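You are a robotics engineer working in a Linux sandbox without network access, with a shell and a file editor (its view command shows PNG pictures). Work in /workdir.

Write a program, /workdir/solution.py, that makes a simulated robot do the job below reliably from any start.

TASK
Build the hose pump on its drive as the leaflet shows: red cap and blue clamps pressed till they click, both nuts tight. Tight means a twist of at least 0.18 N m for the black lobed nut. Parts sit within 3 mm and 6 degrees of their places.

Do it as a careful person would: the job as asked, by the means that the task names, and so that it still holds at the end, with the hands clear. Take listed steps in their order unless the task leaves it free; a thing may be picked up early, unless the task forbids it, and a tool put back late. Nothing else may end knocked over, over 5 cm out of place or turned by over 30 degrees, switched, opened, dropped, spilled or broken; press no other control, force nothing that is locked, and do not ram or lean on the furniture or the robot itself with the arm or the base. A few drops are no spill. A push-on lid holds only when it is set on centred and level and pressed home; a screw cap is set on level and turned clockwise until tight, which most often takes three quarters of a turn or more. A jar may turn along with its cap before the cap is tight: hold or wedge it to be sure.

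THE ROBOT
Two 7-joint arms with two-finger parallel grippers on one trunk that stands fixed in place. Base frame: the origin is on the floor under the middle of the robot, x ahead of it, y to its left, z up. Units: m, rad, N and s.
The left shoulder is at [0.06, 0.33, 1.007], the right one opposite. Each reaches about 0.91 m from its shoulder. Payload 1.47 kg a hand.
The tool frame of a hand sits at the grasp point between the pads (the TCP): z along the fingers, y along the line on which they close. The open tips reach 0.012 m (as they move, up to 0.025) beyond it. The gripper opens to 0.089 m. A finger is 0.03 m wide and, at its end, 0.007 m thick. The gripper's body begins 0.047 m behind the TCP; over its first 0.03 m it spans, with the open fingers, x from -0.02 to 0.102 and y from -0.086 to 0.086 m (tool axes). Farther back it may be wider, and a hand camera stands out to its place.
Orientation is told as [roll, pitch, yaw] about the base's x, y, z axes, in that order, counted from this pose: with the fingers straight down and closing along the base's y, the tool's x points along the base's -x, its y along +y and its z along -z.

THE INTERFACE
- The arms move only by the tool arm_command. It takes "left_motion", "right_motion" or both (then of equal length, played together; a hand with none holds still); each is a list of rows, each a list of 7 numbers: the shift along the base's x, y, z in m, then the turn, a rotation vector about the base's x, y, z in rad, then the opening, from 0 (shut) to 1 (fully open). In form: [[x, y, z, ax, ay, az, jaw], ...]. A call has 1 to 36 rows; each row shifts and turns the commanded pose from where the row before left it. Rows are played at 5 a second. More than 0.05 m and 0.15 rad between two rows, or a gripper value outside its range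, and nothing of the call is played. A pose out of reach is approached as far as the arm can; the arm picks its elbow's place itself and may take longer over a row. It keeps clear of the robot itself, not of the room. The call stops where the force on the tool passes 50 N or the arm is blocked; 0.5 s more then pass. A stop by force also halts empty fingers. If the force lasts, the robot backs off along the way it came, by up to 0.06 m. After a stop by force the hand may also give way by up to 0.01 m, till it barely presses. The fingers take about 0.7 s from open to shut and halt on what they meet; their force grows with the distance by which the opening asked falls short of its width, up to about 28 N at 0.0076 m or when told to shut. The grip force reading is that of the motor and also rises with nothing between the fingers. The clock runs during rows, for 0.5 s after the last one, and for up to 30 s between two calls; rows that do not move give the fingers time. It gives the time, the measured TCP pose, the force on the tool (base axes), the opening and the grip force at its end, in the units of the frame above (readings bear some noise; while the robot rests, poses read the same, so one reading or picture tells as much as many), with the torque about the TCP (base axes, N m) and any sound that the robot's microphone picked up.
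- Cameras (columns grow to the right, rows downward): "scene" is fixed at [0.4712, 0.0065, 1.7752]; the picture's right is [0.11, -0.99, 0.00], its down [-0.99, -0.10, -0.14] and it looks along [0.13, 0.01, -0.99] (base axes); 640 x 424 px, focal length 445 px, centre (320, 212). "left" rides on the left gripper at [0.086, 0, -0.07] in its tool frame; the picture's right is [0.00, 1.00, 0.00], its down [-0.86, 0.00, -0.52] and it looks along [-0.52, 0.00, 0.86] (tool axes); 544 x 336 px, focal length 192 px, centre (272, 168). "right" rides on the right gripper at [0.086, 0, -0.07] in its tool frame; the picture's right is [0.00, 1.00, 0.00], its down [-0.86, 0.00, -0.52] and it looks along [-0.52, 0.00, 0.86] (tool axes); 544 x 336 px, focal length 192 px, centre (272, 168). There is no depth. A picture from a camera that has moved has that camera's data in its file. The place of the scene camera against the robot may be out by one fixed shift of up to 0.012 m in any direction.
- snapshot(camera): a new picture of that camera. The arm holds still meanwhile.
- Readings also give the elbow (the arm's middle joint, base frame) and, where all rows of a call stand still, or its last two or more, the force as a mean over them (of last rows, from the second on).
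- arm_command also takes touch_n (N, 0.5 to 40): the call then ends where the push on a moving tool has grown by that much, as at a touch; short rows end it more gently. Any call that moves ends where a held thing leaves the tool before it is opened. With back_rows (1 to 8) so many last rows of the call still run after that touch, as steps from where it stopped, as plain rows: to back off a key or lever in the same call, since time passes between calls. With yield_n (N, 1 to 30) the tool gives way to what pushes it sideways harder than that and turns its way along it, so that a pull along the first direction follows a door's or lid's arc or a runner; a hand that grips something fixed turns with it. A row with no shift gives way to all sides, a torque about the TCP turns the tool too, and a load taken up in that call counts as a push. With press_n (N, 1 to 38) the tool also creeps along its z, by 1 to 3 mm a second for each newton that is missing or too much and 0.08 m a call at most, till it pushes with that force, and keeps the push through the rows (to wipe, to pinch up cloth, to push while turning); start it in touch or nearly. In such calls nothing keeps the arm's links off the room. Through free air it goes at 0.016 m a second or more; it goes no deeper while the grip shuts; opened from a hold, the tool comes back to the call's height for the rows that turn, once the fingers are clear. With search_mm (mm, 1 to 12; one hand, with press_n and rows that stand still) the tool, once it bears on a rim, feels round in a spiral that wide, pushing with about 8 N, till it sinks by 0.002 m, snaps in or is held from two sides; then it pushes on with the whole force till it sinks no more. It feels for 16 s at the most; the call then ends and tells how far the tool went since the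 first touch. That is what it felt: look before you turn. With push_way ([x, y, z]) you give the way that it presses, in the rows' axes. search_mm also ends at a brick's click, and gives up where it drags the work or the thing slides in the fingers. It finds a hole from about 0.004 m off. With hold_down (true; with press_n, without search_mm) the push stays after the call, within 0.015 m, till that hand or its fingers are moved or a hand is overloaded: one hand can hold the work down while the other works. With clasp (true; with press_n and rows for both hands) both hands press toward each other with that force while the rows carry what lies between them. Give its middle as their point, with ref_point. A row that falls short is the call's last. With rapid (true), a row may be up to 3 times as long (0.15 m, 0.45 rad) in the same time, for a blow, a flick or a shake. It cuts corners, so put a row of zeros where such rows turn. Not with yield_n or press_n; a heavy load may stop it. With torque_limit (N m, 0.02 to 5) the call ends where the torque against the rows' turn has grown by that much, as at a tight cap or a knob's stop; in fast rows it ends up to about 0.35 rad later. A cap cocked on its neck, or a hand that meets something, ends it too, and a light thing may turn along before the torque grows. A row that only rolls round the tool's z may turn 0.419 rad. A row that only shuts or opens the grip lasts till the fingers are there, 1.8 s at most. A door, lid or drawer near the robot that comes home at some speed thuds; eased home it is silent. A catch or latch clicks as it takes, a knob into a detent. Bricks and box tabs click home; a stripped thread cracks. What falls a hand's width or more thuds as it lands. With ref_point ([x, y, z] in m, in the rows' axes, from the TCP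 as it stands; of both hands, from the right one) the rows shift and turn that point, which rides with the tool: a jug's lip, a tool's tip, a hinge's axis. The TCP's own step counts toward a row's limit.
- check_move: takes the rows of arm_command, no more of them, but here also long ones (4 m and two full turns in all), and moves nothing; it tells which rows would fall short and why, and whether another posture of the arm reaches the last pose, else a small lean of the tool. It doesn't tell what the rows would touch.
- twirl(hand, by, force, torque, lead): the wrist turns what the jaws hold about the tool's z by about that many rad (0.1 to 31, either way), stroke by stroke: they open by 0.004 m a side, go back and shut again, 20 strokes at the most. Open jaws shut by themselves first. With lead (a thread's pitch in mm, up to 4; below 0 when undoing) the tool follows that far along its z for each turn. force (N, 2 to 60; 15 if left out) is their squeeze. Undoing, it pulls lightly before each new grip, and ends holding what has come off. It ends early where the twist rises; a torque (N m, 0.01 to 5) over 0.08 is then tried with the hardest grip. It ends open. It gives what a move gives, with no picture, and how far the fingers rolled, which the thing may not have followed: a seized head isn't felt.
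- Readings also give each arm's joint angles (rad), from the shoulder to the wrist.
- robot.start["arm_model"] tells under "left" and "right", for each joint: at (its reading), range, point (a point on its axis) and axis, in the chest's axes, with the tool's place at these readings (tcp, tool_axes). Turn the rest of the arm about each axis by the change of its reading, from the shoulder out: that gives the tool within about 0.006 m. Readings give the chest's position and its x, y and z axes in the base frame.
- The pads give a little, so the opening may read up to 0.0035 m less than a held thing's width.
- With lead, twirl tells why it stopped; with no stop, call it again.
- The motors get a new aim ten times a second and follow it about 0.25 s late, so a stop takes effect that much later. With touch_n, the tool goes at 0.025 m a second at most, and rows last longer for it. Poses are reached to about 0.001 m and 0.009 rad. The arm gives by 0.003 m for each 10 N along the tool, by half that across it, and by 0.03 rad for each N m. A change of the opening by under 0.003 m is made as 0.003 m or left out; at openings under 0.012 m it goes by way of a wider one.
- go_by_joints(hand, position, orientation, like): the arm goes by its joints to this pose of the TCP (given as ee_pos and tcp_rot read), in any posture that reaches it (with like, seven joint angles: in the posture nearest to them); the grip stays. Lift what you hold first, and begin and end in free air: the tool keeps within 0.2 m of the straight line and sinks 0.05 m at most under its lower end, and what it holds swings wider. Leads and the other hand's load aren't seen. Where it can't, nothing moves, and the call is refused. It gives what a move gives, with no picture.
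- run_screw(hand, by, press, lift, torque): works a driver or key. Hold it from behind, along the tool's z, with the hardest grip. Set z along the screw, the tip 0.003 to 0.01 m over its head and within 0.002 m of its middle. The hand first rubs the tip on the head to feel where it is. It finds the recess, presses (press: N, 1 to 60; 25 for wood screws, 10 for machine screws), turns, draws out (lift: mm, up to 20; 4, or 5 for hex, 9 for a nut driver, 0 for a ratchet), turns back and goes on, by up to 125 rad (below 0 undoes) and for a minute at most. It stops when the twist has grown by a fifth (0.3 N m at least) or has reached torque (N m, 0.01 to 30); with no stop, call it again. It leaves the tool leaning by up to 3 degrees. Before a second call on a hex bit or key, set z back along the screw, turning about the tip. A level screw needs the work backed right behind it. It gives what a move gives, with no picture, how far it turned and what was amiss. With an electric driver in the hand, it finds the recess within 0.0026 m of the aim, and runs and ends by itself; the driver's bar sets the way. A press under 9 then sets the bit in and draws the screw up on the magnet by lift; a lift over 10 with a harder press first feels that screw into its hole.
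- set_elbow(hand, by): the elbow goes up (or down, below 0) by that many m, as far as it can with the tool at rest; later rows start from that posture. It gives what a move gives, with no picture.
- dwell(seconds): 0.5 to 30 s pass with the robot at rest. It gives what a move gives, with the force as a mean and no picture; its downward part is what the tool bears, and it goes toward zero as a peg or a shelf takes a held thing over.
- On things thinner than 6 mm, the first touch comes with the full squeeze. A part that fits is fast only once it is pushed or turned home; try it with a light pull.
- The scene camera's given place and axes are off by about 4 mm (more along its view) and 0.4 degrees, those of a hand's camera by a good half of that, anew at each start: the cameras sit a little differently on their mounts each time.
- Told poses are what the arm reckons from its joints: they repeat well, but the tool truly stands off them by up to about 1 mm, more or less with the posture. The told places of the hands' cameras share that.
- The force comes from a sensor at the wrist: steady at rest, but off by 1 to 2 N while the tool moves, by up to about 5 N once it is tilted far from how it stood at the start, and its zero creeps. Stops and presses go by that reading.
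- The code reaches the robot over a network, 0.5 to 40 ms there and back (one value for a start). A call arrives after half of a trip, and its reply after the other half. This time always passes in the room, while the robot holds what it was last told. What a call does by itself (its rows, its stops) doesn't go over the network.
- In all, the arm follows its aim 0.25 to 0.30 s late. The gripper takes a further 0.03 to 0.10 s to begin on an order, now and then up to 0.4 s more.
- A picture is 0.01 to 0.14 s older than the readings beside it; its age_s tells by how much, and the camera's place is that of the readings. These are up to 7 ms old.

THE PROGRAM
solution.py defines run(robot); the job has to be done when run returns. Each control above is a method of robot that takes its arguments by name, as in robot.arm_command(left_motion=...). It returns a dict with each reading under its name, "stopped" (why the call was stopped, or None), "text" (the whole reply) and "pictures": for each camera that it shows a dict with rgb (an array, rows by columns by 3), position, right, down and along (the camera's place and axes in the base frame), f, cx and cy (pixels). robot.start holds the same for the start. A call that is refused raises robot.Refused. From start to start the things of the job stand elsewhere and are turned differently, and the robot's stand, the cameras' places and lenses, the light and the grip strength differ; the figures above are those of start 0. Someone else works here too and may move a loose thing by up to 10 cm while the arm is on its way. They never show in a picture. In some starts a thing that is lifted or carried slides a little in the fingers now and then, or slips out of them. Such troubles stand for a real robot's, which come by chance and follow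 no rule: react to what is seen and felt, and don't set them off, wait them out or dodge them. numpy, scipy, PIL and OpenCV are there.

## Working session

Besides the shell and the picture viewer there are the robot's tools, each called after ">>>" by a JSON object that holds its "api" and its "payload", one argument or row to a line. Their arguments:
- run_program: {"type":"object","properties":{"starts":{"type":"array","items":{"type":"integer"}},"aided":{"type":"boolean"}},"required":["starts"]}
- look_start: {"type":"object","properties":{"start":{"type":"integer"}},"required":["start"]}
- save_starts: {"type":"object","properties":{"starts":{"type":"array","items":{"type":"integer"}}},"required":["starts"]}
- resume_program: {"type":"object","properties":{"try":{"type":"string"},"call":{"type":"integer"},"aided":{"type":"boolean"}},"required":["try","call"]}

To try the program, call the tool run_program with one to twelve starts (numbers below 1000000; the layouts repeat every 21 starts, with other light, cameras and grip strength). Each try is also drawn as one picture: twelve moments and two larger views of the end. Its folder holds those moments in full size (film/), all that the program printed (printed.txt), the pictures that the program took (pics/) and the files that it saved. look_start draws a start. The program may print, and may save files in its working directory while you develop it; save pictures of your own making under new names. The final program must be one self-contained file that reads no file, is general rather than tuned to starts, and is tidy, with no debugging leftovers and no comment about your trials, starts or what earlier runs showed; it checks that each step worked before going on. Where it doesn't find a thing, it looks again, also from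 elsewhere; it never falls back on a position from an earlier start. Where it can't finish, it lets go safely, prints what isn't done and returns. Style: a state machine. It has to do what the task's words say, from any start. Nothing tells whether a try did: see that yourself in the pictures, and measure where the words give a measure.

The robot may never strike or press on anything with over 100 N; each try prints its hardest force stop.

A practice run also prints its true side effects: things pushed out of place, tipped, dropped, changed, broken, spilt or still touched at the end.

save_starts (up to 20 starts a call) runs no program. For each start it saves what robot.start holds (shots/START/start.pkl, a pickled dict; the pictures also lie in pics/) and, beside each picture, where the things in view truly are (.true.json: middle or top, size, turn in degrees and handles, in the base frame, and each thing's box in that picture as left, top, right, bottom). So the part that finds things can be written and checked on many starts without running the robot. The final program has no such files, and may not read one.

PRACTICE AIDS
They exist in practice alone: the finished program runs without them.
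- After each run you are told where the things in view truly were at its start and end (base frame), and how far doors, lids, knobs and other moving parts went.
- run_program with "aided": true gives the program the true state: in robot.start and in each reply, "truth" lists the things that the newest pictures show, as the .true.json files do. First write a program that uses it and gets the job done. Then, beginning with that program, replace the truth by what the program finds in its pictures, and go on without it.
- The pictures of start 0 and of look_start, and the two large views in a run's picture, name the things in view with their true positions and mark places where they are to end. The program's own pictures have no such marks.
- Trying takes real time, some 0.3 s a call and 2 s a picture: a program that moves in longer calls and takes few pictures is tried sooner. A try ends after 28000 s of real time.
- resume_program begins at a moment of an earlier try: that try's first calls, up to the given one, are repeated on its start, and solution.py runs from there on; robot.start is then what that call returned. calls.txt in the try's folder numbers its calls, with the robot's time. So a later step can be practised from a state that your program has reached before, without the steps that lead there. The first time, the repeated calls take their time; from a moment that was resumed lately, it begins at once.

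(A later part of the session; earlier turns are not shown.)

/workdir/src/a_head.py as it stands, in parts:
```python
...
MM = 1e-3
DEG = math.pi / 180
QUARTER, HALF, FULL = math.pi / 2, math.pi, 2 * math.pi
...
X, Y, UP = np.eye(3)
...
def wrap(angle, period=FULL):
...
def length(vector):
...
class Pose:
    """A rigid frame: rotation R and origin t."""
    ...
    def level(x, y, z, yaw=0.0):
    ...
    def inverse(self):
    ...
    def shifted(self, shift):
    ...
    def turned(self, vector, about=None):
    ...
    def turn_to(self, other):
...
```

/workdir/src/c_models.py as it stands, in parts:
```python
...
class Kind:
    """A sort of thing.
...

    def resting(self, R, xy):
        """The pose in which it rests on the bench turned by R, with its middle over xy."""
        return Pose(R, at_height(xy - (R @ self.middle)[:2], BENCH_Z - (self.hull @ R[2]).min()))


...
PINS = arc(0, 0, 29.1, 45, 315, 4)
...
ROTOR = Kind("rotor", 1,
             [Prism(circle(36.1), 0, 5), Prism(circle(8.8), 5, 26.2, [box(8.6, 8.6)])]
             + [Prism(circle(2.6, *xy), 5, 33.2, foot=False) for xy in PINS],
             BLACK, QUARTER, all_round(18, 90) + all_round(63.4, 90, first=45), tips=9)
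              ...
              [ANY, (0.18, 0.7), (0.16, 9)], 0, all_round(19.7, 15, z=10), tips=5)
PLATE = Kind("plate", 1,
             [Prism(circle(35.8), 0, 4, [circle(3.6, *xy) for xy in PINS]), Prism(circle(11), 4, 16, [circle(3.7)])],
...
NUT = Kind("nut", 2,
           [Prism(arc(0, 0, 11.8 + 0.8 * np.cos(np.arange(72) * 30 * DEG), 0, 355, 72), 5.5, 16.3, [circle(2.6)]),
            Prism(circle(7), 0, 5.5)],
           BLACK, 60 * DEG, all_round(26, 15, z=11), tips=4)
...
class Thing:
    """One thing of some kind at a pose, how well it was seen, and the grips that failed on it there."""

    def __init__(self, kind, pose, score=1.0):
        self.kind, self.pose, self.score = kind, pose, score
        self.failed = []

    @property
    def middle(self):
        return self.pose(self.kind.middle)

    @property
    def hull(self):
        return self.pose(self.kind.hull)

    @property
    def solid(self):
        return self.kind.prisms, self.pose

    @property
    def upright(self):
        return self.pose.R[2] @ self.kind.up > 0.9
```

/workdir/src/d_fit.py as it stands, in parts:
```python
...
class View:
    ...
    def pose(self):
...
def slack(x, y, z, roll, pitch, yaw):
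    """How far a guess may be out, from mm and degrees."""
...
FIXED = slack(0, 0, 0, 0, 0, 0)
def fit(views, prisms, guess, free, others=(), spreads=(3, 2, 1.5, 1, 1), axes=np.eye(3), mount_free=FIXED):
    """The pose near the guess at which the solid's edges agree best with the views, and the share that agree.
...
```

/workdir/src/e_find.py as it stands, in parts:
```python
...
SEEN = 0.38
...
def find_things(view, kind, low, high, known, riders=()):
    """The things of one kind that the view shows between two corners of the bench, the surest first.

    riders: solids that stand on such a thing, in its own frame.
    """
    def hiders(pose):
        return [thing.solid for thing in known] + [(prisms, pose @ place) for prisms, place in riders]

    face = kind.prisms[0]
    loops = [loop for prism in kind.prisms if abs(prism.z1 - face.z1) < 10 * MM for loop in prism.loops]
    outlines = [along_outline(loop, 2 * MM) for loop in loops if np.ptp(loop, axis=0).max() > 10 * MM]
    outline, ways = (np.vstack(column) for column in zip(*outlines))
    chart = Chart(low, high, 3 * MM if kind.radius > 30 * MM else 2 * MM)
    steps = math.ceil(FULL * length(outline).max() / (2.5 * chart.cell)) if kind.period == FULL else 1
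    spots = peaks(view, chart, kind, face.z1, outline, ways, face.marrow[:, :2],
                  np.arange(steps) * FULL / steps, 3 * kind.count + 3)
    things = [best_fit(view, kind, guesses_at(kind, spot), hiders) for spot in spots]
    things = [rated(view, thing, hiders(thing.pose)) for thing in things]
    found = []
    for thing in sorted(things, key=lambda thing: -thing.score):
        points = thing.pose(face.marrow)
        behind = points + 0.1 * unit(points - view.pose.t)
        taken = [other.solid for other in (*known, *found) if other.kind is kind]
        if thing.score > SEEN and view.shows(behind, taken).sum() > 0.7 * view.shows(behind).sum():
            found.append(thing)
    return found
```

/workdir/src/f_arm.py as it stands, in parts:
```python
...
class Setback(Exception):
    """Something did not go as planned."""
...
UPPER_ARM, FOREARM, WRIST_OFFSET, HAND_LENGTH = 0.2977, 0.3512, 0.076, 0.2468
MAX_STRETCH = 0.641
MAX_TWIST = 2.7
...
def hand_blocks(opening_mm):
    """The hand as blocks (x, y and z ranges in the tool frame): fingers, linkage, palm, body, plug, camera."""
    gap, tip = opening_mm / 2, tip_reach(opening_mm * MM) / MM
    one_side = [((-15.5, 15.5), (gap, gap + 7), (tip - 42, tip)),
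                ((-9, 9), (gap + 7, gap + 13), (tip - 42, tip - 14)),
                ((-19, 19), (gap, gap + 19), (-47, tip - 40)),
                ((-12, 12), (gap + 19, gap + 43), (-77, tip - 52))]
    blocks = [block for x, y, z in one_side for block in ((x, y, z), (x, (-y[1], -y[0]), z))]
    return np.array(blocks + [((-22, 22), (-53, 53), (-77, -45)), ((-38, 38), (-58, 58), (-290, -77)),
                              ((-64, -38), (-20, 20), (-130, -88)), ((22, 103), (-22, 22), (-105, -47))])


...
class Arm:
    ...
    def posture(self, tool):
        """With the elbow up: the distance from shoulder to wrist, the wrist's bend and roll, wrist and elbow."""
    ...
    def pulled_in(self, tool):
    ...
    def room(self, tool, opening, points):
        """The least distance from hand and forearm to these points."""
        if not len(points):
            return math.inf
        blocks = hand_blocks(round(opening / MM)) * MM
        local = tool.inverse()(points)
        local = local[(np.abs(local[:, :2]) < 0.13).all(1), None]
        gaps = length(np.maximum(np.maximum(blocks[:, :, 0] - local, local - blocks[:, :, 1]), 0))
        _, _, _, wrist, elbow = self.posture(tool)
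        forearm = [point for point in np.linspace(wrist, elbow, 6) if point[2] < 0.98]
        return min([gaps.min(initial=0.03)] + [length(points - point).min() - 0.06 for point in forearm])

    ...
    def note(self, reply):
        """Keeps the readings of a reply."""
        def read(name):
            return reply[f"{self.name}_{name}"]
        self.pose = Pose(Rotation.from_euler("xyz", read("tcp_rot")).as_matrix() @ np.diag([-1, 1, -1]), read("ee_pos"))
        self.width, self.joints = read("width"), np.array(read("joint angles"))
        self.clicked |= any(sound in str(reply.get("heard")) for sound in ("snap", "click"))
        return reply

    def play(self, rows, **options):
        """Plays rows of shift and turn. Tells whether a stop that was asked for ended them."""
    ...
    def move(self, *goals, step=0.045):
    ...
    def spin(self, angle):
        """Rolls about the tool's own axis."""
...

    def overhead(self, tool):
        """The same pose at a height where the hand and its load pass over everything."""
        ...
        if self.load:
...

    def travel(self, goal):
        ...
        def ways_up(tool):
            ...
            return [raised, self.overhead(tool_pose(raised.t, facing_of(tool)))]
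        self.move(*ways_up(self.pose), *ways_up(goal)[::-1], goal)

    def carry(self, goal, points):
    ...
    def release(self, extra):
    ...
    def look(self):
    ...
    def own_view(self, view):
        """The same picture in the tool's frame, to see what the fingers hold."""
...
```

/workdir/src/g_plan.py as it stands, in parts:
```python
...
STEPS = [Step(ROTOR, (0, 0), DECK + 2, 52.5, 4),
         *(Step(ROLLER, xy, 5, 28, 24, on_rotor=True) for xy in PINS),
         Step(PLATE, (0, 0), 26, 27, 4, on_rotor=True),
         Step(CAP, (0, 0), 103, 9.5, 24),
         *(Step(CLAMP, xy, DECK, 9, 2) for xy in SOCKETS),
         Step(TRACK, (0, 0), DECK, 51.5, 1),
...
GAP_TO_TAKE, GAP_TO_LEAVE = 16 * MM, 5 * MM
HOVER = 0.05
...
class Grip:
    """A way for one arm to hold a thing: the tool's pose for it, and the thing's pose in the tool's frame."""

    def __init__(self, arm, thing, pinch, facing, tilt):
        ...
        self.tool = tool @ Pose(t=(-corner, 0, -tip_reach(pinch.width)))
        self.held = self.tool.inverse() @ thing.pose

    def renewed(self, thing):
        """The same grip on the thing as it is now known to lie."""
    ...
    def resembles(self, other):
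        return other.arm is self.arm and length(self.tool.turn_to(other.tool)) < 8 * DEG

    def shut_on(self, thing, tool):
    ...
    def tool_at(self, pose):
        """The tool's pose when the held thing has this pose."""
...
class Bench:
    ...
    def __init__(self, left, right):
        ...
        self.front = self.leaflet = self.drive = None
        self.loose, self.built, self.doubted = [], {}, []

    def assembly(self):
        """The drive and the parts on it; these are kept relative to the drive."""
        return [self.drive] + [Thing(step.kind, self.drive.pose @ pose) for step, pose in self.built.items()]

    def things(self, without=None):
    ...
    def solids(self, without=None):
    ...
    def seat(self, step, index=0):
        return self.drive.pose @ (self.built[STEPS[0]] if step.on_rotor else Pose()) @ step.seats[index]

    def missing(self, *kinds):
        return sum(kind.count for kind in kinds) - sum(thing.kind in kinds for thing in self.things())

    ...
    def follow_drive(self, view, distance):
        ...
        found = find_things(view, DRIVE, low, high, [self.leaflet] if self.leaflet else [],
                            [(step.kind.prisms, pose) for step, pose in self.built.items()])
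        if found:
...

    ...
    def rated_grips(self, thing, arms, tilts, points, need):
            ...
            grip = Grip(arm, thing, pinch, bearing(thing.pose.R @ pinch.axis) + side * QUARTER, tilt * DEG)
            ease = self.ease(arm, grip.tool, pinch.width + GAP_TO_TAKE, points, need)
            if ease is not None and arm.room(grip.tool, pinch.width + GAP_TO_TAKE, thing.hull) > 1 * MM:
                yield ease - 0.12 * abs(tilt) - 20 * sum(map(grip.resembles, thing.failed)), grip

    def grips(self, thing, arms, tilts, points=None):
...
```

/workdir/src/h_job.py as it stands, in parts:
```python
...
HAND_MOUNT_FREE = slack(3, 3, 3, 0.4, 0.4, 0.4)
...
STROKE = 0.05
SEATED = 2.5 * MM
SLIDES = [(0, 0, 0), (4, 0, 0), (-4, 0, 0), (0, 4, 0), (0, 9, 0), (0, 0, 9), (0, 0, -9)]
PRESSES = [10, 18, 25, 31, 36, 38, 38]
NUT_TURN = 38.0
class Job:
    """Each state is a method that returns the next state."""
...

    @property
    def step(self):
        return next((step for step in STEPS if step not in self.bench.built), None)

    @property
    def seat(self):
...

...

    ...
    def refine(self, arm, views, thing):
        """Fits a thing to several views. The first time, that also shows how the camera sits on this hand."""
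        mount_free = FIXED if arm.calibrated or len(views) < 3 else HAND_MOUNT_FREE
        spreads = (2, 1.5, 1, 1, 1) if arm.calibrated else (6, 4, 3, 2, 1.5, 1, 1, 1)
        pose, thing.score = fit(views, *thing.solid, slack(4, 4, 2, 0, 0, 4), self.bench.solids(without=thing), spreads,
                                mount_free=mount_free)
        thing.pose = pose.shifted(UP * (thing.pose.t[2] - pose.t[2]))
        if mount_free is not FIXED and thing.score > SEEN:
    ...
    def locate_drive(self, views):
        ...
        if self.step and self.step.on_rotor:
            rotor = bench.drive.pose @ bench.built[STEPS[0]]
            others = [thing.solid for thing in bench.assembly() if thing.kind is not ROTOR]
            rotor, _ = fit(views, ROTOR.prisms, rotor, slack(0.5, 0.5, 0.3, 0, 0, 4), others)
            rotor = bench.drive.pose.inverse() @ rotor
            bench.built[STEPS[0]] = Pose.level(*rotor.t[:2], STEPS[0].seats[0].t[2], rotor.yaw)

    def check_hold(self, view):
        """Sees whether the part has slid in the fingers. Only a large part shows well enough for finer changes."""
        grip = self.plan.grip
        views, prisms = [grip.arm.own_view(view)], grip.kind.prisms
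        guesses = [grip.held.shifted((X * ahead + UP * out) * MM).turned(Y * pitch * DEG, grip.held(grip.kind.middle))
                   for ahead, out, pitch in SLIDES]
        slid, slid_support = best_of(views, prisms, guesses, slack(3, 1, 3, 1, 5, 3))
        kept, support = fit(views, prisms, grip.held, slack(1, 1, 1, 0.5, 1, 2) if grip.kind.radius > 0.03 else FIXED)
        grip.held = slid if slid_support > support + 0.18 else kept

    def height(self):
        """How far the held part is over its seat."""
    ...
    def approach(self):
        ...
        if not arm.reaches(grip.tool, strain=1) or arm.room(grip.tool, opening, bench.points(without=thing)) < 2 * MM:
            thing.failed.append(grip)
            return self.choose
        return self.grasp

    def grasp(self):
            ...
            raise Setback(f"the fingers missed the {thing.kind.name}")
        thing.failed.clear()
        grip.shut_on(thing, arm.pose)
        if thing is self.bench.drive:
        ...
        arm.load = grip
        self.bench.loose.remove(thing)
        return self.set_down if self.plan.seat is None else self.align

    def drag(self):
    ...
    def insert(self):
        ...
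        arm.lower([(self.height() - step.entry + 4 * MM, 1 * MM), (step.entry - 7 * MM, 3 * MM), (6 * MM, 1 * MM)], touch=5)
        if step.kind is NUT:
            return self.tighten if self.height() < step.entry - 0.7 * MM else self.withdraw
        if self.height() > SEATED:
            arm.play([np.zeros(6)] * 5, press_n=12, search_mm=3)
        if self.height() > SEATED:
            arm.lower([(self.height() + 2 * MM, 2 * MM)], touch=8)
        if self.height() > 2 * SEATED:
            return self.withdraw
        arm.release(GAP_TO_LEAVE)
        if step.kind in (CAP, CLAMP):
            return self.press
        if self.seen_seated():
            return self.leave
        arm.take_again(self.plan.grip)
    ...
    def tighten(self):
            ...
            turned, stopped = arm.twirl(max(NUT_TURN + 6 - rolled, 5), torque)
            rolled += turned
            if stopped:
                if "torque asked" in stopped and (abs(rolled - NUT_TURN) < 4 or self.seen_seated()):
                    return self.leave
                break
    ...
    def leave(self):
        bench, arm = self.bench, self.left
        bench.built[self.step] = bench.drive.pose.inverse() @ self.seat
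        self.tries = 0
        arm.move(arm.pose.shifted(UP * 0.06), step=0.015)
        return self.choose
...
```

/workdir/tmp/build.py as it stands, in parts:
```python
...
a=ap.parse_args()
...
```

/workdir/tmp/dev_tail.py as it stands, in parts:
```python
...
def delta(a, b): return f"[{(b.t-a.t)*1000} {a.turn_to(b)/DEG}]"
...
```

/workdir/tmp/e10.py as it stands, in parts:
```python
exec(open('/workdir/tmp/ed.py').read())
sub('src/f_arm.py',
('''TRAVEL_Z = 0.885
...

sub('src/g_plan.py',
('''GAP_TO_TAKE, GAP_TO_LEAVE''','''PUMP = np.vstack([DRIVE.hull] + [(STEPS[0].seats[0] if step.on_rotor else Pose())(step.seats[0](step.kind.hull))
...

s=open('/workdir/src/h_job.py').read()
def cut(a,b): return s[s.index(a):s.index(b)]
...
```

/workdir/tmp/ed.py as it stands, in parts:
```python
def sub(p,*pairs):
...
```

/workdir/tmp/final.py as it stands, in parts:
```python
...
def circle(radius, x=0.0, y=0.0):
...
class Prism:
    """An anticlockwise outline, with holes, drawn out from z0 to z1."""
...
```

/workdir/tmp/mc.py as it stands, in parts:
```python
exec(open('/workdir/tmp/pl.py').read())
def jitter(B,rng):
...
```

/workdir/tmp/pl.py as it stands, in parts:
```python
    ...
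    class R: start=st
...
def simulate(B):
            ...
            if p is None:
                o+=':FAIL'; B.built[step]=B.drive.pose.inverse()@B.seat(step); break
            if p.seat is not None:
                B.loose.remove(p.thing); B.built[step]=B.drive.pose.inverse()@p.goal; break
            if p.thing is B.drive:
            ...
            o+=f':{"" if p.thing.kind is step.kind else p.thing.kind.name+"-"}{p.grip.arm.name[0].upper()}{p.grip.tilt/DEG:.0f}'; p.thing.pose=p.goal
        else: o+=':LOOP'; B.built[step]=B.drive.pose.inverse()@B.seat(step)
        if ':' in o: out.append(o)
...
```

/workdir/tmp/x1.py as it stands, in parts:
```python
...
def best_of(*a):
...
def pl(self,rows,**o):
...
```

```bash
cd /workdir; rm -rf old/src3; cp -r src old/src3; cat > tmp/e1.py <<'EOF'
exec(open('/workdir/tmp/ed.py').read())
sub('src/c_models.py',
('''    """One thing of some kind at a pose, how well it was seen, and the grips that failed on it there."""''','''    """One thing of some kind at a pose, and how well it was seen."""'''),
('''        self.kind, self.pose, self.score = kind, pose, score
        self.failed = []
''','''        self.kind, self.pose, self.score = kind, pose, score
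'''),
('''PLATE = Kind(''','''ROLLERS_ON_ROTOR = [Prism(circle(9.75, *xy), 5, 24.3, [circle(3.3, *xy)]) for xy in PINS]
PLATE = Kind('''))
sub('src/f_arm.py',
("((-12, 12), (gap + 19, gap + 43), (-77, tip - 52))]","((-12, 12), (gap + 19, 0.8 * gap + 54), (-77, tip - 52))]"),
("MAX_STRETCH = 0.641","FOREARM_RADIUS = 0.11\nMAX_STRETCH = 0.641"),
('''if point[2] < 0.98]
        return min([gaps.min(initial=0.03)] + [length(points - point).min() - 0.06 for point in forearm])''','''if point[2] < 0.99]
        return min([gaps.min(initial=0.03)] + [length(points - point).min() - FOREARM_RADIUS for point in forearm])'''),
('''self.width, self.joints = read("width"), np.array(read("joint angles"))''','''self.width, self.joints, self.elbow = read("width"), np.array(read("joint angles")), read("elbow")'''),
('''    def overhead(self, tool):''','''    def raise_elbow(self):
        """With the hand tilted, a low elbow would bring the forearm down on things."""
        short = self.posture(self.pose)[-1][2] - self.elbow[2]
        if short > 0.015 and self.pose.lean < HALF - 25 * DEG:
            self.note(self.robot.set_elbow(hand=self.name, by=float(short)))

    def overhead(self, tool):'''),
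('''        self.move(*ways_up(self.pose), *ways_up(goal)[::-1], goal)
''','''        way = [*ways_up(self.pose), *ways_up(goal)[::-1]]
        if goal.lean < HALF - 25 * DEG:
            self.move(*way)
            self.raise_elbow()
            way = []
        self.move(*way, goal)
'''))
sub('src/g_plan.py',
('''        self.held = self.tool.inverse() @ thing.pose

''','''        self.held = self.seen = self.tool.inverse() @ thing.pose

'''),
('''    """A way for one arm to hold a thing: the tool's pose for it, and the thing's pose in the tool's frame."""
''','''    """A way for one arm to hold a thing.

    tool: the tool's pose for it.
    held, seen: the thing's pose in the tool's frame, and how that appears to the hand's camera.
    """
'''),
('''        return other.arm is self.arm and length(self.tool.turn_to(other.tool)) < 8 * DEG
''','''        return (other.arm is self.arm and length(self.tool.t - other.tool.t) < 0.03
                and length(self.tool.turn_to(other.tool)) < 12 * DEG)
'''),
('''        self.loose, self.built, self.doubted = [], {}, []

    def assembly(self):
        """The drive and the parts on it; these are kept relative to the drive."""
        return [self.drive] + [Thing(step.kind, self.drive.pose @ pose) for step, pose in self.built.items()]
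''','''        self.loose, self.built, self.doubted, self.failed_grips = [], {}, [], []

    def on_drive(self, step, pose):
        """A pose of a step's part, which is kept relative to what carries it, in the drive's frame."""
        return self.built[STEPS[0]] @ pose if step.on_rotor else pose

    def riders(self):
        return [(step.kind, self.on_drive(step, pose)) for step, pose in self.built.items()]

    def assembly(self):
        return [self.drive] + [Thing(kind, self.drive.pose @ pose) for kind, pose in self.riders()]
'''),
('''self.drive.pose @ (self.built[STEPS[0]] if step.on_rotor else Pose()) @ step.seats[index]''','''self.drive.pose @ self.on_drive(step, step.seats[index])'''),
('''[(step.kind.prisms, pose) for step, pose in self.built.items()])''','''[(kind.prisms, pose) for kind, pose in self.riders()])'''),
('''            ease = self.ease(arm, grip.tool, pinch.width + GAP_TO_TAKE, points, need)
            if ease is not None and arm.room(grip.tool, pinch.width + GAP_TO_TAKE, thing.hull) > 1 * MM:
                yield ease - 0.12 * abs(tilt) - 20 * sum(map(grip.resembles, thing.failed)), grip
''','''            opening, failures = pinch.width + GAP_TO_TAKE, sum(map(grip.resembles, self.failed_grips))
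            ease = self.ease(arm, grip.tool, opening, points, need)
            if ease is not None and failures < 2 and arm.room(grip.tool, opening, thing.hull) > 1 * MM:
                yield ease - 0.12 * abs(tilt) - 20 * failures, grip
'''))
sub('src/h_job.py',
('''SLIDES = [(0, 0, 0), (4, 0, 0), (-4, 0, 0), (0, 4, 0), (0, 9, 0), (0, 0, 9), (0, 0, -9)]
''','''SLIDES = [(0, 0), (4, 0), (9, 0), (-4, 0), (0, 9), (0, -9)]
'''),
('''        mount_free = FIXED if arm.calibrated or len(views) < 3 else HAND_MOUNT_FREE
        spreads = (2, 1.5, 1, 1, 1) if arm.calibrated else (6, 4, 3, 2, 1.5, 1, 1, 1)
        pose, thing.score = fit(views, *thing.solid, slack(4, 4, 2, 0, 0, 4), self.bench.solids(without=thing), spreads,
                                mount_free=mount_free)
''','''        mount_free = FIXED if arm.calibrated or len(views) < 3 else HAND_MOUNT_FREE
        free = slack(4, 4, 2 if mount_free is FIXED else 0.3, 0, 0, 4)
        spreads = (2, 1.5, 1, 1, 1) if arm.calibrated else (8, 6, 4, 3, 2, 1.5, 1, 1, 1)
        pose, thing.score = fit(views, *thing.solid, free, self.bench.solids(without=thing), spreads, mount_free=mount_free)
'''),
('''            rotor = bench.drive.pose @ bench.built[STEPS[0]]
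            others = [thing.solid for thing in bench.assembly() if thing.kind is not ROTOR]
            rotor, _ = fit(views, ROTOR.prisms, rotor, slack(0.5, 0.5, 0.3, 0, 0, 4), others)
            rotor = bench.drive.pose.inverse() @ rotor
            bench.built[STEPS[0]] = Pose.level(*rotor.t[:2], STEPS[0].seats[0].t[2], rotor.yaw)

    def check_hold(self, view):
        """Sees whether the part has slid in the fingers. Only a large part shows well enough for finer changes."""
        grip = self.plan.grip
        views, prisms = [grip.arm.own_view(view)], grip.kind.prisms
        guesses = [grip.held.shifted((X * ahead + UP * out) * MM).turned(Y * pitch * DEG, grip.held(grip.kind.middle))
                   for ahead, out, pitch in SLIDES]
        slid, slid_support = best_of(views, prisms, guesses, slack(3, 1, 3, 1, 5, 3))
        kept, support = fit(views, prisms, grip.held, slack(1, 1, 1, 0.5, 1, 2) if grip.kind.radius > 0.03 else FIXED)
        grip.held = slid if slid_support > support + 0.18 else kept
''','''            square = bench.square_rotor()
            guesses = [bench.drive.pose @ square.turned(UP * play * DEG) for play in (-5, 0, 5)]
            rotor, _ = best_of(views, ROTOR.prisms + ROLLERS_ON_ROTOR[:len(bench.built) - 1], guesses,
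                               slack(0.5, 0.5, 1.5, 0, 0, 5), [bench.drive.solid])
            rotor = bench.drive.pose.inverse() @ rotor
            bench.built[STEPS[0]] = Pose.level(*rotor.t[:2], square.t[2], rotor.yaw)

    def note_hold(self):
        """Sees how the part looks in the fingers while it still rests on the bench."""
        grip, arm = self.plan.grip, self.plan.grip.arm
        grip.seen, _ = fit([arm.own_view(arm.look())], grip.kind.prisms, grip.held, slack(1.5, 1, 1.5, 0.5, 1, 4))
        if grip.kind.large:
            up = arm.pose.R[2]
            grip.held = grip.seen.shifted(up * (up @ (grip.held.t - grip.seen.t)))

    def check_hold(self, view):
        """Sees whether the part has slid in the fingers. Only a large part shows well enough for finer changes."""
        grip, arm = self.plan.grip, self.plan.grip.arm
        views, prisms = [arm.own_view(view)], grip.kind.prisms
        guesses = [grip.seen.shifted(-arm.pose.R[2] * down * MM).turned(Y * pitch * DEG, np.zeros(3))
                   for down, pitch in SLIDES]
        slid, slid_support = best_of(views, prisms, guesses, slack(0.7, 0.5, 3, 0.5, 4, 3))
        kept, support = fit(views, prisms, grip.seen, slack(0.7, 0.7, 0.7, 0.5, 1, 2))
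        has_slid = slid_support > max(support + 0.15, SEEN)
        if has_slid or grip.kind.large:
            seen = slid if has_slid else kept
            grip.held, grip.seen = seen @ grip.seen.inverse() @ grip.held, seen
'''),
('''            thing.failed.append(grip)
            return self.choose''','''            bench.failed_grips.append(grip)
            return self.choose'''),
('''        thing.failed.append(grip)
        arm.move(arm.pulled_in(grip.tool.shifted(UP * HOVER)), grip.tool.shifted(UP * (HOVER - 0.01)), step=0.02)
''','''        self.bench.failed_grips.append(grip)
        arm.move(arm.pulled_in(grip.tool.shifted(UP * HOVER)), grip.tool.shifted(UP * (HOVER - 0.01)), step=0.02)
        arm.raise_elbow()
'''),
('''        thing.failed.clear()
''','''        self.bench.failed_grips.pop()
'''),
('''        self.bench.loose.remove(thing)
        return self.set_down if''','''        self.bench.loose.remove(thing)
        self.note_hold()
        return self.set_down if'''),
('''        if step.kind is NUT:
            return self.tighten if self.height() < step.entry - 0.7 * MM else self.withdraw
        if self.height() > SEATED:
            arm.play([np.zeros(6)] * 5, press_n=12, search_mm=3)
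''','''        home = NUT_STARTED if step.kind is NUT else SEATED
        if self.height() > home:
            arm.play([np.zeros(6)] * 5, press_n=12, search_mm=3)
        if step.kind is NUT:
            return self.tighten if self.height() < home else self.withdraw
'''),
('''            return self.withdraw
        arm.release(GAP_TO_LEAVE)
''','''            return self.withdraw
        if step.kind is PLATE:
            self.bench.built[STEPS[0]] = self.bench.square_rotor()
            arm.spin(wrap(arm.pose.yaw - self.plan.grip.tool_at(self.seat).yaw))
        arm.release(GAP_TO_LEAVE)
'''),
('''SEATED = 2.5 * MM
''','''SEATED, NUT_STARTED = 2.5 * MM, 9.6 * MM
'''),
('''            rolled += turned
            if stopped:''','''            rolled += turned
            if arm.width < self.plan.grip.width / 2:
                raise Setback("the nut is no longer between the fingers")
            if stopped:'''),
('''        bench.built[self.step] = bench.drive.pose.inverse() @ self.seat
        self.tries = 0
''','''        bench.built[self.step] = self.step.seats[self.plan.seat]
        bench.failed_grips.clear()
        self.tries = 0
'''))
sub('src/g_plan.py',
('''    def missing(self, *kinds):''','''    def square_rotor(self):
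        """The rotor's pose on the drive in the middle of its play on the shaft."""
        return min(STEPS[0].seats, key=lambda seat: length(seat.turn_to(self.built[STEPS[0]])))

    def missing(self, *kinds):'''))
sub('src/c_models.py',
('''    def resting(self, R, xy):''','''    @property
    def large(self):
        return self.radius > 30 * MM

    def resting(self, R, xy):'''))
sub('src/e_find.py',("3 * MM if kind.radius > 30 * MM else 2 * MM","3 * MM if kind.large else 2 * MM"))
sub('tmp/pl.py',("o+=':FAIL'; B.built[step]=B.drive.pose.inverse()@B.seat(step); break","o+=':FAIL'; B.built[step]=step.seats[0]; break"),("B.built[step]=B.drive.pose.inverse()@p.goal; break","B.built[step]=step.seats[p.seat]; break"),("o+=':LOOP'; B.built[step]=B.drive.pose.inverse()@B.seat(step)","o+=':LOOP'; B.built[step]=step.seats[0]"))
EOF
python tmp/e1.py && (python tmp/mc.py j 0 20 & python tmp/mc.py j 20 40; wait)
```

```text
j bad 0 of 20
j bad 0 of 20
```

```bash
cd /workdir; cat >> tmp/x1.py <<'EOF'
_nh=Job.note_hold
def nh(self):
    g=self.plan.grip; h=g.held; c=g.kind.middle; _nh(self); a=g.arm
    print('      noted',(g.seen(c)-h(c))*1000,h.turn_to(g.seen)/DEG,f'elbow short {(a.posture(a.pose)[-1][2]-a.elbow[2])*1000:.0f}',a.joints if g.tilt>0.4 else '')
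Job.note_hold=nh
_ld2=Job.locate_drive
def ld2(self,views):
    _ld2(self,views); b=self.bench
    if self.step and self.step.on_rotor and len(views)==4: print('      rotor',delta(b.square_rotor(),b.built[STEPS[0]]))
Job.locate_drive=ld2
EOF
python tmp/build.py --extra tmp/x1.py
```

```text
1782 lines
```

>>> {"api": "run_program", "payload": {
  "starts": [112,113,114,115,116,117,118,119,120,101,105,108],
  "aided": true
}}

```text
start 112: the program ran to its end; ended at 1191 s after 483 calls; force stops 0; side effects: none; picture: runs/022_start112/film.png
truly, at the start (base frame, m): pump drive middle [0.717, 0.156, 0.796], turned -10.0 degrees; cream pump track middle [0.777, 0.403, 0.758], turned 47.0 degrees; black pump rotor middle [0.549, 0.124, 0.756], turned 31.0 degrees; orange roller middle [0.64, -0.303, 0.75], turned 174.0 degrees; orange roller middle [0.808, -0.021, 0.75], turned -171.0 degrees; orange roller middle [0.604, 0.005, 0.75], turned -140.0 degrees; orange roller middle [0.622, -0.047, 0.75], turned 158.0 degrees; silver rotor plate middle [0.623, 0.342, 0.749], turned -180.0 degrees; clear pump cover middle [0.711, -0.18, 0.754], turned -33.0 degrees; blue tube clamp middle [0.566, -0.255, 0.746], turned -15.0 degrees; black lobed nut middle [0.604, -0.375, 0.748], turned 34.0 degrees; blue tube clamp middle [0.729, -0.023, 0.746], turned -25.0 degrees; black lobed nut middle [0.82, -0.356, 0.748], turned -14.0 degrees; red rotor cap middle [0.539, 0.021, 0.747], turned 107.0 degrees
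truly, at the end (base frame, m): pump drive middle [0.653, 0.176, 0.796], turned -10.0 degrees; cream pump track middle [0.655, 0.187, 0.816], turned -9.0 degrees; black pump rotor middle [0.654, 0.18, 0.816], turned 78.0 degrees; orange roller middle [0.67, 0.156, 0.815], turned -179.0 degrees; silver rotor plate middle [0.654, 0.18, 0.834], turned 167.0 degrees; clear pump cover middle [0.655, 0.187, 0.848], turned -10.0 degrees; blue tube clamp middle [0.615, 0.13, 0.815], turned -10.0 degrees; black lobed nut middle [0.716, 0.17, 0.848], turned 16.0 degrees; blue tube clamp middle [0.674, 0.12, 0.815], turned 170.0 degrees; black lobed nut middle [0.592, 0.191, 0.848], turned 134.0 degrees

calls 483 sim 1190.9 real 1513

start 113: the program ran to its end; ended at 1133 s after 454 calls; force stops 0; side effects: none; picture: runs/022_start113/film.png
truly, at the start (base frame, m): pump drive middle [0.689, 0.232, 0.796], turned -173.0 degrees; cream pump track middle [0.693, 0.512, 0.758], turned -13.0 degrees; black pump rotor middle [0.485, 0.434, 0.756], turned 110.0 degrees; orange roller middle [0.496, -0.077, 0.75], turned -107.0 degrees; orange roller middle [0.584, -0.156, 0.75], turned -1.0 degrees; orange roller middle [0.555, 0.234, 0.75], turned 22.0 degrees; orange roller middle [0.569, 0.371, 0.75], turned 111.0 degrees; silver rotor plate middle [0.551, 0.554, 0.749], turned 87.0 degrees; clear pump cover middle [0.661, -0.021, 0.754], turned -138.0 degrees; blue tube clamp middle [0.48, 0.028, 0.746], turned 163.0 degrees; black lobed nut middle [0.529, -0.018, 0.748], turned -177.0 degrees; blue tube clamp middle [0.791, 0.077, 0.746], turned -12.0 degrees; black lobed nut middle [0.569, 0.119, 0.748], turned 19.0 degrees; red rotor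 cap middle [0.54, 0.277, 0.747], turned -34.0 degrees
truly, at the end (base frame, m): pump drive middle [0.659, 0.244, 0.796], turned -174.0 degrees; cream pump track middle [0.661, 0.233, 0.816], turned -174.0 degrees; black pump rotor middle [0.659, 0.24, 0.816], turned 98.0 degrees; clear pump cover middle [0.661, 0.233, 0.848], turned -173.0 degrees; blue tube clamp middle [0.623, 0.292, 0.815], turned -174.0 degrees; black lobed nut middle [0.722, 0.247, 0.848], turned -90.0 degrees; blue tube clamp middle [0.683, 0.299, 0.815], turned 7.0 degrees; black lobed nut middle [0.597, 0.233, 0.848], turned -8.0 degrees

calls 454 sim 1132.8 real 1496

start 114: the program ran to its end; ended at 1203 s after 481 calls; force stops 0; side effects: none; picture: runs/022_start114/film.png
truly, at the start (base frame, m): pump drive middle [0.672, 0.1, 0.796], turned 179.0 degrees; cream pump track middle [0.77, 0.325, 0.758], turned -68.0 degrees; black pump rotor middle [0.591, 0.26, 0.756], turned -153.0 degrees; orange roller middle [0.539, 0.056, 0.75], turned -117.0 degrees; orange roller middle [0.638, -0.08, 0.75], turned -74.0 degrees; orange roller middle [0.562, -0.165, 0.75], turned 41.0 degrees; orange roller middle [0.835, 0.202, 0.75], turned -131.0 degrees; silver rotor plate middle [0.647, 0.474, 0.749], turned 68.0 degrees; clear pump cover middle [0.742, -0.296, 0.754], turned -115.0 degrees; blue tube clamp middle [0.558, -0.219, 0.746], turned 73.0 degrees; black lobed nut middle [0.553, -0.105, 0.748], turned 167.0 degrees; blue tube clamp middle [0.66, 0.002, 0.746], turned 88.0 degrees; black lobed nut middle [0.636, -0.148, 0.748], turned -113.0 degrees; red rotor cap middle [0.742, -0.068, 0.747], turned -146.0 degrees
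truly, at the end (base frame, m): pump drive middle [0.648, 0.133, 0.796], turned 178.0 degrees; cream pump track middle [0.648, 0.122, 0.816], turned 178.0 degrees; black pump rotor middle [0.648, 0.129, 0.816], turned -92.0 degrees; clear pump cover middle [0.648, 0.122, 0.848], turned 178.0 degrees; blue tube clamp middle [0.68, 0.184, 0.815], turned 178.0 degrees; black lobed nut middle [0.585, 0.132, 0.848], turned 99.0 degrees; blue tube clamp middle [0.62, 0.186, 0.815], turned 178.0 degrees; black lobed nut middle [0.711, 0.127, 0.848], turned -27.0 degrees
Setback: the fingers missed the roller.
calls 481 sim 1203.3 real 1502

start 115: the program ran to its end; ended at 1086 s after 429 calls; force stops 0; side effects: none; picture: runs/022_start115/film.png
truly, at the start (base frame, m): pump drive middle [0.675, 0.185, 0.796], turned 12.0 degrees; cream pump track middle [0.696, 0.382, 0.758], turned 102.0 degrees; black pump rotor middle [0.569, 0.391, 0.756], turned -156.0 degrees; orange roller middle [0.51, -0.006, 0.75], turned -92.0 degrees; orange roller middle [0.455, 0.332, 0.75], turned 170.0 degrees; orange roller middle [0.439, 0.267, 0.75], turned -17.0 degrees; orange roller middle [0.644, -0.221, 0.75], turned -35.0 degrees; silver rotor plate middle [0.601, 0.624, 0.749], turned -47.0 degrees; clear pump cover middle [0.687, -0.035, 0.754], turned 110.0 degrees; blue tube clamp middle [0.54, 0.228, 0.746], turned 140.0 degrees; black lobed nut middle [0.477, -0.079, 0.748], turned 16.0 degrees; blue tube clamp middle [0.46, 0.093, 0.746], turned 91.0 degrees; black lobed nut middle [0.524, 0.135, 0.748], turned -121.0 degrees; red rotor cap middle [0.547, -0.073, 0.747], turned -83.0 degrees
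truly, at the end (base frame, m): pump drive middle [0.674, 0.186, 0.796], turned 12.0 degrees; cream pump track middle [0.671, 0.196, 0.816], turned 12.0 degrees; black pump rotor middle [0.673, 0.19, 0.816], turned -165.0 degrees; orange roller middle [0.659, 0.165, 0.815], turned 0.0 degrees; orange roller middle [0.698, 0.176, 0.815], turned -20.0 degrees; silver rotor plate middle [0.673, 0.19, 0.834], turned -74.0 degrees; clear pump cover middle [0.672, 0.197, 0.848], turned 12.0 degrees; blue tube clamp middle [0.655, 0.129, 0.815], turned 12.0 degrees; black lobed nut middle [0.611, 0.177, 0.848], turned -25.0 degrees; blue tube clamp middle [0.714, 0.141, 0.815], turned -168.0 degrees; black lobed nut middle [0.735, 0.203, 0.848], turned -178.0 degrees

calls 429 sim 1086.4 real 1454

start 116: the program ran to its end; ended at 1193 s after 484 calls; force stops 0; side effects: none; picture: runs/022_start116/film.png
truly, at the start (base frame, m): pump drive middle [0.722, 0.195, 0.796], turned -174.0 degrees; cream pump track middle [0.784, 0.449, 0.758], turned 67.0 degrees; black pump rotor middle [0.559, 0.52, 0.756], turned -159.0 degrees; orange roller middle [0.445, 0.281, 0.75], turned -126.0 degrees; orange roller middle [0.551, -0.151, 0.75], turned 154.0 degrees; orange roller middle [0.514, 0.214, 0.75], turned -23.0 degrees; orange roller middle [0.631, 0.07, 0.75], turned 19.0 degrees; silver rotor plate middle [0.523, 0.336, 0.749], turned -74.0 degrees; clear pump cover middle [0.64, -0.022, 0.754], turned -173.0 degrees; blue tube clamp middle [0.545, 0.112, 0.746], turned 63.0 degrees; black lobed nut middle [0.664, -0.124, 0.748], turned 64.0 degrees; blue tube clamp middle [0.541, -0.208, 0.746], turned -20.0 degrees; black lobed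 nut middle [0.621, -0.24, 0.748], turned 16.0 degrees; red rotor cap middle [0.712, -0.179, 0.747], turned -13.0 degrees
truly, at the end (base frame, m): pump drive middle [0.66, 0.217, 0.796], turned -174.0 degrees; cream pump track middle [0.661, 0.205, 0.816], turned -174.0 degrees; black pump rotor middle [0.661, 0.212, 0.816], turned -173.0 degrees; clear pump cover middle [0.662, 0.205, 0.848], turned -175.0 degrees; blue tube clamp middle [0.685, 0.271, 0.815], turned -174.0 degrees; black lobed nut middle [0.598, 0.206, 0.848], turned 8.0 degrees; blue tube clamp middle [0.625, 0.265, 0.815], turned 6.0 degrees; black lobed nut middle [0.723, 0.219, 0.848], turned 115.0 degrees
Setback: the left arm was stopped: out of reach.
calls 484 sim 1192.7 real 1571

start 117: the program ran to its end; ended at 1154 s after 470 calls; force stops 0; side effects: none; picture: runs/022_start117/film.png
truly, at the start (base frame, m): pump drive middle [0.726, 0.131, 0.796], turned 152.0 degrees; cream pump track middle [0.654, 0.464, 0.758], turned -72.0 degrees; black pump rotor middle [0.496, 0.391, 0.756], turned -39.0 degrees; orange roller middle [0.613, 0.262, 0.75], turned -179.0 degrees; orange roller middle [0.545, 0.268, 0.75], turned -21.0 degrees; orange roller middle [0.677, 0.275, 0.75], turned 98.0 degrees; orange roller middle [0.496, 0.283, 0.75], turned 66.0 degrees; silver rotor plate middle [0.497, 0.513, 0.749], turned 86.0 degrees; clear pump cover middle [0.801, -0.121, 0.754], turned -47.0 degrees; blue tube clamp middle [0.538, 0.153, 0.746], turned -50.0 degrees; black lobed nut middle [0.469, 0.133, 0.748], turned 103.0 degrees; blue tube clamp middle [0.589, 0.103, 0.746], turned 1.0 degrees; black lobed nut middle [0.598, -0.27, 0.748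], turned 137.0 degrees; red rotor cap middle [0.475, -0.037, 0.747], turned 154.0 degrees
truly, at the end (base frame, m): pump drive middle [0.656, 0.135, 0.796], turned 153.0 degrees; cream pump track middle [0.65, 0.125, 0.816], turned 153.0 degrees; black pump rotor middle [0.654, 0.131, 0.816], turned -24.0 degrees; clear pump cover middle [0.65, 0.125, 0.848], turned 153.0 degrees; blue tube clamp middle [0.706, 0.167, 0.815], turned -27.0 degrees; black lobed nut middle [0.598, 0.16, 0.848], turned 170.0 degrees; blue tube clamp middle [0.653, 0.195, 0.815], turned 153.0 degrees; black lobed nut middle [0.71, 0.102, 0.848], turned -64.0 degrees
Setback: the part slipped out of the fingers. / Setback: the part slipped out of the fingers.
calls 470 sim 1153.5 real 1495

start 118: the program ran to its end; ended at 1436 s after 593 calls; force stops 0; side effects: none; picture: runs/022_start118/film.png
truly, at the start (base frame, m): pump drive middle [0.834, 0.061, 0.796], turned -9.0 degrees; cream pump track middle [0.766, 0.33, 0.758], turned -27.0 degrees; black pump rotor middle [0.597, 0.293, 0.756], turned 53.0 degrees; orange roller middle [0.741, 0.172, 0.75], turned -93.0 degrees; orange roller middle [0.672, 0.12, 0.75], turned 110.0 degrees; orange roller middle [0.645, -0.207, 0.75], turned -162.0 degrees; orange roller middle [0.735, -0.343, 0.75], turned 114.0 degrees; silver rotor plate middle [0.664, 0.478, 0.749], turned 93.0 degrees; clear pump cover middle [0.84, -0.147, 0.754], turned -142.0 degrees; blue tube clamp middle [0.671, -0.029, 0.746], turned -66.0 degrees; black lobed nut middle [0.672, -0.327, 0.748], turned 151.0 degrees; blue tube clamp middle [0.605, 0.147, 0.746], turned -171.0 degrees; black lobed nut middle [0.729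, -0.27, 0.748], turned 175.0 degrees; red rotor cap middle [0.654, -0.08, 0.747], turned 129.0 degrees
truly, at the end (base frame, m): pump drive middle [0.64, 0.096, 0.796], turned -6.0 degrees; cream pump track middle [0.642, 0.107, 0.816], turned -6.0 degrees; black pump rotor middle [0.64, 0.1, 0.816], turned -5.0 degrees; orange roller middle [0.659, 0.078, 0.815], turned 41.0 degrees; silver rotor plate middle [0.64, 0.1, 0.834], turned 84.0 degrees; clear pump cover middle [0.64, 0.107, 0.848], turned -6.0 degrees; blue tube clamp middle [0.604, 0.047, 0.815], turned 174.0 degrees; black lobed nut middle [0.703, 0.093, 0.848], turned 117.0 degrees; blue tube clamp middle [0.664, 0.041, 0.815], turned 174.0 degrees; black lobed nut middle [0.577, 0.107, 0.848], turned -84.0 degrees
Setback: the left arm was stopped: out of reach.
calls 593 sim 1435.7 real 1764

start 119: the program ran to its end; ended at 1111 s after 435 calls; force stops 0; side effects: none; picture: runs/022_start119/film.png
truly, at the start (base frame, m): pump drive middle [0.682, 0.3, 0.796], turned 113.0 degrees; cream pump track middle [0.89, 0.378, 0.758], turned 106.0 degrees; black pump rotor middle [0.75, 0.456, 0.756], turned -176.0 degrees; orange roller middle [0.641, -0.08, 0.75], turned -11.0 degrees; orange roller middle [0.668, 0.104, 0.75], turned -163.0 degrees; orange roller middle [0.554, 0.296, 0.75], turned -124.0 degrees; orange roller middle [0.732, -0.111, 0.75], turned 49.0 degrees; silver rotor plate middle [0.646, 0.481, 0.749], turned 92.0 degrees; clear pump cover middle [0.827, -0.022, 0.754], turned 174.0 degrees; blue tube clamp middle [0.674, 0.05, 0.746], turned -25.0 degrees; black lobed nut middle [0.674, -0.013, 0.748], turned 142.0 degrees; blue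 tube clamp middle [0.625, -0.131, 0.746], turned 69.0 degrees; black lobed nut middle [0.557, 0.182, 0.748], turned -2.0 degrees; red rotor cap middle [0.603, 0.172, 0.747], turned -84.0 degrees
truly, at the end (base frame, m): pump drive middle [0.68, 0.3, 0.796], turned 113.0 degrees; cream pump track middle [0.669, 0.295, 0.816], turned 113.0 degrees; black pump rotor middle [0.676, 0.299, 0.816], turned -157.0 degrees; clear pump cover middle [0.67, 0.296, 0.848], turned 113.0 degrees; blue tube clamp middle [0.716, 0.348, 0.815], turned 113.0 degrees; black lobed nut middle [0.701, 0.241, 0.848], turned -43.0 degrees; blue tube clamp middle [0.74, 0.293, 0.815], turned 113.0 degrees; black lobed nut middle [0.651, 0.357, 0.848], turned 14.0 degrees

calls 435 sim 1111.2 real 1517

start 120: the program ran to its end; ended at 1154 s after 463 calls; force stops 0; side effects: none; picture: runs/022_start120/film.png
truly, at the start (base frame, m): pump drive middle [0.701, 0.22, 0.796], turned -90.0 degrees; cream pump track middle [0.785, 0.445, 0.758], turned 4.0 degrees; black pump rotor middle [0.562, 0.332, 0.756], turned -1.0 degrees; orange roller middle [0.812, 0.225, 0.75], turned 175.0 degrees; orange roller middle [0.631, -0.191, 0.75], turned -156.0 degrees; orange roller middle [0.532, -0.095, 0.75], turned 2.0 degrees; orange roller middle [0.564, 0.218, 0.75], turned -23.0 degrees; silver rotor plate middle [0.635, 0.51, 0.749], turned 75.0 degrees; clear pump cover middle [0.776, -0.009, 0.754], turned 151.0 degrees; blue tube clamp middle [0.557, 0.061, 0.746], turned 152.0 degrees; black lobed nut middle [0.526, -0.044, 0.748], turned -176.0 degrees; blue tube clamp middle [0.585, -0.07, 0.746], turned 142.0 degrees; black lobed nut middle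 [0.7, 0.105, 0.748], turned 43.0 degrees; red rotor cap middle [0.527, 0.176, 0.747], turned -87.0 degrees
truly, at the end (base frame, m): pump drive middle [0.701, 0.22, 0.796], turned -90.0 degrees; cream pump track middle [0.713, 0.221, 0.816], turned -90.0 degrees; clear pump cover middle [0.713, 0.22, 0.848], turned -90.0 degrees; blue tube clamp middle [0.649, 0.19, 0.815], turned -90.0 degrees; black lobed nut middle [0.705, 0.157, 0.848], turned -159.0 degrees; blue tube clamp middle [0.649, 0.25, 0.815], turned -90.0 degrees; black lobed nut middle [0.705, 0.283, 0.848], turned -70.0 degrees

calls 463 sim 1154.3 real 1501

start 101: the program ran to its end; ended at 1030 s after 421 calls; force stops 0; side effects: none; picture: runs/022_start101/film.png
truly, at the start (base frame, m): pump drive middle [0.687, 0.193, 0.796], turned 165.0 degrees; cream pump track middle [0.781, 0.417, 0.758], turned -127.0 degrees; black pump rotor middle [0.49, 0.236, 0.756], turned -151.0 degrees; orange roller middle [0.637, 0.008, 0.75], turned 143.0 degrees; orange roller middle [0.561, 0.153, 0.75], turned 95.0 degrees; orange roller middle [0.453, -0.085, 0.75], turned 66.0 degrees; orange roller middle [0.489, -0.217, 0.75], turned 12.0 degrees; silver rotor plate middle [0.588, 0.464, 0.749], turned 120.0 degrees; clear pump cover middle [0.775, -0.181, 0.754], turned 94.0 degrees; blue tube clamp middle [0.655, -0.087, 0.746], turned 84.0 degrees; black lobed nut middle [0.461, 0.073, 0.748], turned 178.0 degrees; blue tube clamp middle [0.614, 0.069, 0.746], turned -34.0 degrees; black lobed nut middle [0.582, -0.176, 0.748], turned -111.0 degrees; red rotor cap middle [0.806, 0.073, 0.747], turned 78.0 degrees
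truly, at the end (base frame, m): pump drive middle [0.667, 0.223, 0.796], turned 164.0 degrees; cream pump track middle [0.664, 0.212, 0.816], turned 164.0 degrees; black pump rotor middle [0.666, 0.219, 0.816], turned 160.0 degrees; clear pump cover middle [0.664, 0.213, 0.848], turned 164.0 degrees; blue tube clamp middle [0.71, 0.265, 0.815], turned -16.0 degrees; black lobed nut middle [0.605, 0.237, 0.848], turned -103.0 degrees; blue tube clamp middle [0.653, 0.282, 0.815], turned 164.0 degrees; black lobed nut middle [0.726, 0.202, 0.848], turned -25.0 degrees

calls 421 sim 1030.5 real 1408

start 105: the program ran to its end; ended at 1181 s after 470 calls; force stops 0; side effects: none; picture: runs/022_start105/film.png
truly, at the start (base frame, m): pump drive middle [0.697, 0.117, 0.796], turned -92.0 degrees; cream pump track middle [0.718, 0.319, 0.758], turned 80.0 degrees; black pump rotor middle [0.557, 0.184, 0.756], turned -24.0 degrees; orange roller middle [0.712, -0.026, 0.75], turned -21.0 degrees; orange roller middle [0.575, -0.103, 0.75], turned 171.0 degrees; orange roller middle [0.553, -0.339, 0.75], turned 89.0 degrees; orange roller middle [0.539, -0.017, 0.75], turned 14.0 degrees; silver rotor plate middle [0.566, 0.321, 0.749], turned -64.0 degrees; clear pump cover middle [0.822, -0.11, 0.754], turned 78.0 degrees; blue tube clamp middle [0.696, -0.239, 0.746], turned 123.0 degrees; black lobed nut middle [0.546, -0.198, 0.748], turned -66.0 degrees; blue tube clamp middle [0.564, 0.041, 0.746], turned 18.0 degrees; black lobed nut middle [0.569, 0.102, 0.748], turned 102.0 degrees; red rotor cap middle [0.621, -0.004, 0.747], turned -52.0 degrees
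truly, at the end (base frame, m): pump drive middle [0.675, 0.129, 0.796], turned -92.0 degrees; cream pump track middle [0.687, 0.128, 0.816], turned -92.0 degrees; orange roller middle [0.658, 0.148, 0.815], turned 6.0 degrees; clear pump cover middle [0.687, 0.128, 0.848], turned -92.0 degrees; blue tube clamp middle [0.624, 0.16, 0.815], turned -91.0 degrees; black lobed nut middle [0.681, 0.192, 0.848], turned -48.0 degrees; blue tube clamp middle [0.622, 0.1, 0.815], turned -92.0 degrees; black lobed nut middle [0.677, 0.066, 0.848], turned -124.0 degrees

calls 470 sim 1181.0 real 1518

start 108: the program ran to its end; ended at 1123 s after 442 calls; force stops 0; side effects: none; picture: runs/022_start108/film.png
truly, at the start (base frame, m): pump drive middle [0.595, 0.235, 0.796], turned -174.0 degrees; cream pump track middle [0.713, 0.519, 0.758], turned -82.0 degrees; black pump rotor middle [0.813, 0.121, 0.756], turned -40.0 degrees; orange roller middle [0.533, -0.25, 0.75], turned 105.0 degrees; orange roller middle [0.728, 0.314, 0.75], turned -29.0 degrees; orange roller middle [0.719, 0.006, 0.75], turned -35.0 degrees; orange roller middle [0.772, 0.277, 0.75], turned 146.0 degrees; silver rotor plate middle [0.546, 0.478, 0.749], turned -43.0 degrees; clear pump cover middle [0.78, -0.17, 0.754], turned -99.0 degrees; blue tube clamp middle [0.643, -0.11, 0.746], turned -108.0 degrees; black lobed nut middle [0.539, -0.002, 0.748], turned -136.0 degrees; blue tube clamp middle [0.615, 0.037, 0.746], turned -18.0 degrees; black lobed nut middle [0.608, -0.187, 0.748], turned -174.0 degrees; red rotor cap middle [0.716, 0.096, 0.747], turned 35.0 degrees
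truly, at the end (base frame, m): pump drive middle [0.595, 0.235, 0.796], turned -174.0 degrees; cream pump track middle [0.596, 0.223, 0.816], turned -174.0 degrees; black pump rotor middle [0.595, 0.231, 0.816], turned -86.0 degrees; clear pump cover middle [0.595, 0.224, 0.848], turned -174.0 degrees; blue tube clamp middle [0.619, 0.29, 0.815], turned -174.0 degrees; black lobed nut middle [0.532, 0.224, 0.848], turned 151.0 degrees; blue tube clamp middle [0.56, 0.283, 0.815], turned -174.0 degrees; black lobed nut middle [0.658, 0.237, 0.848], turned -81.0 degrees

calls 442 sim 1122.7 real 1434
```

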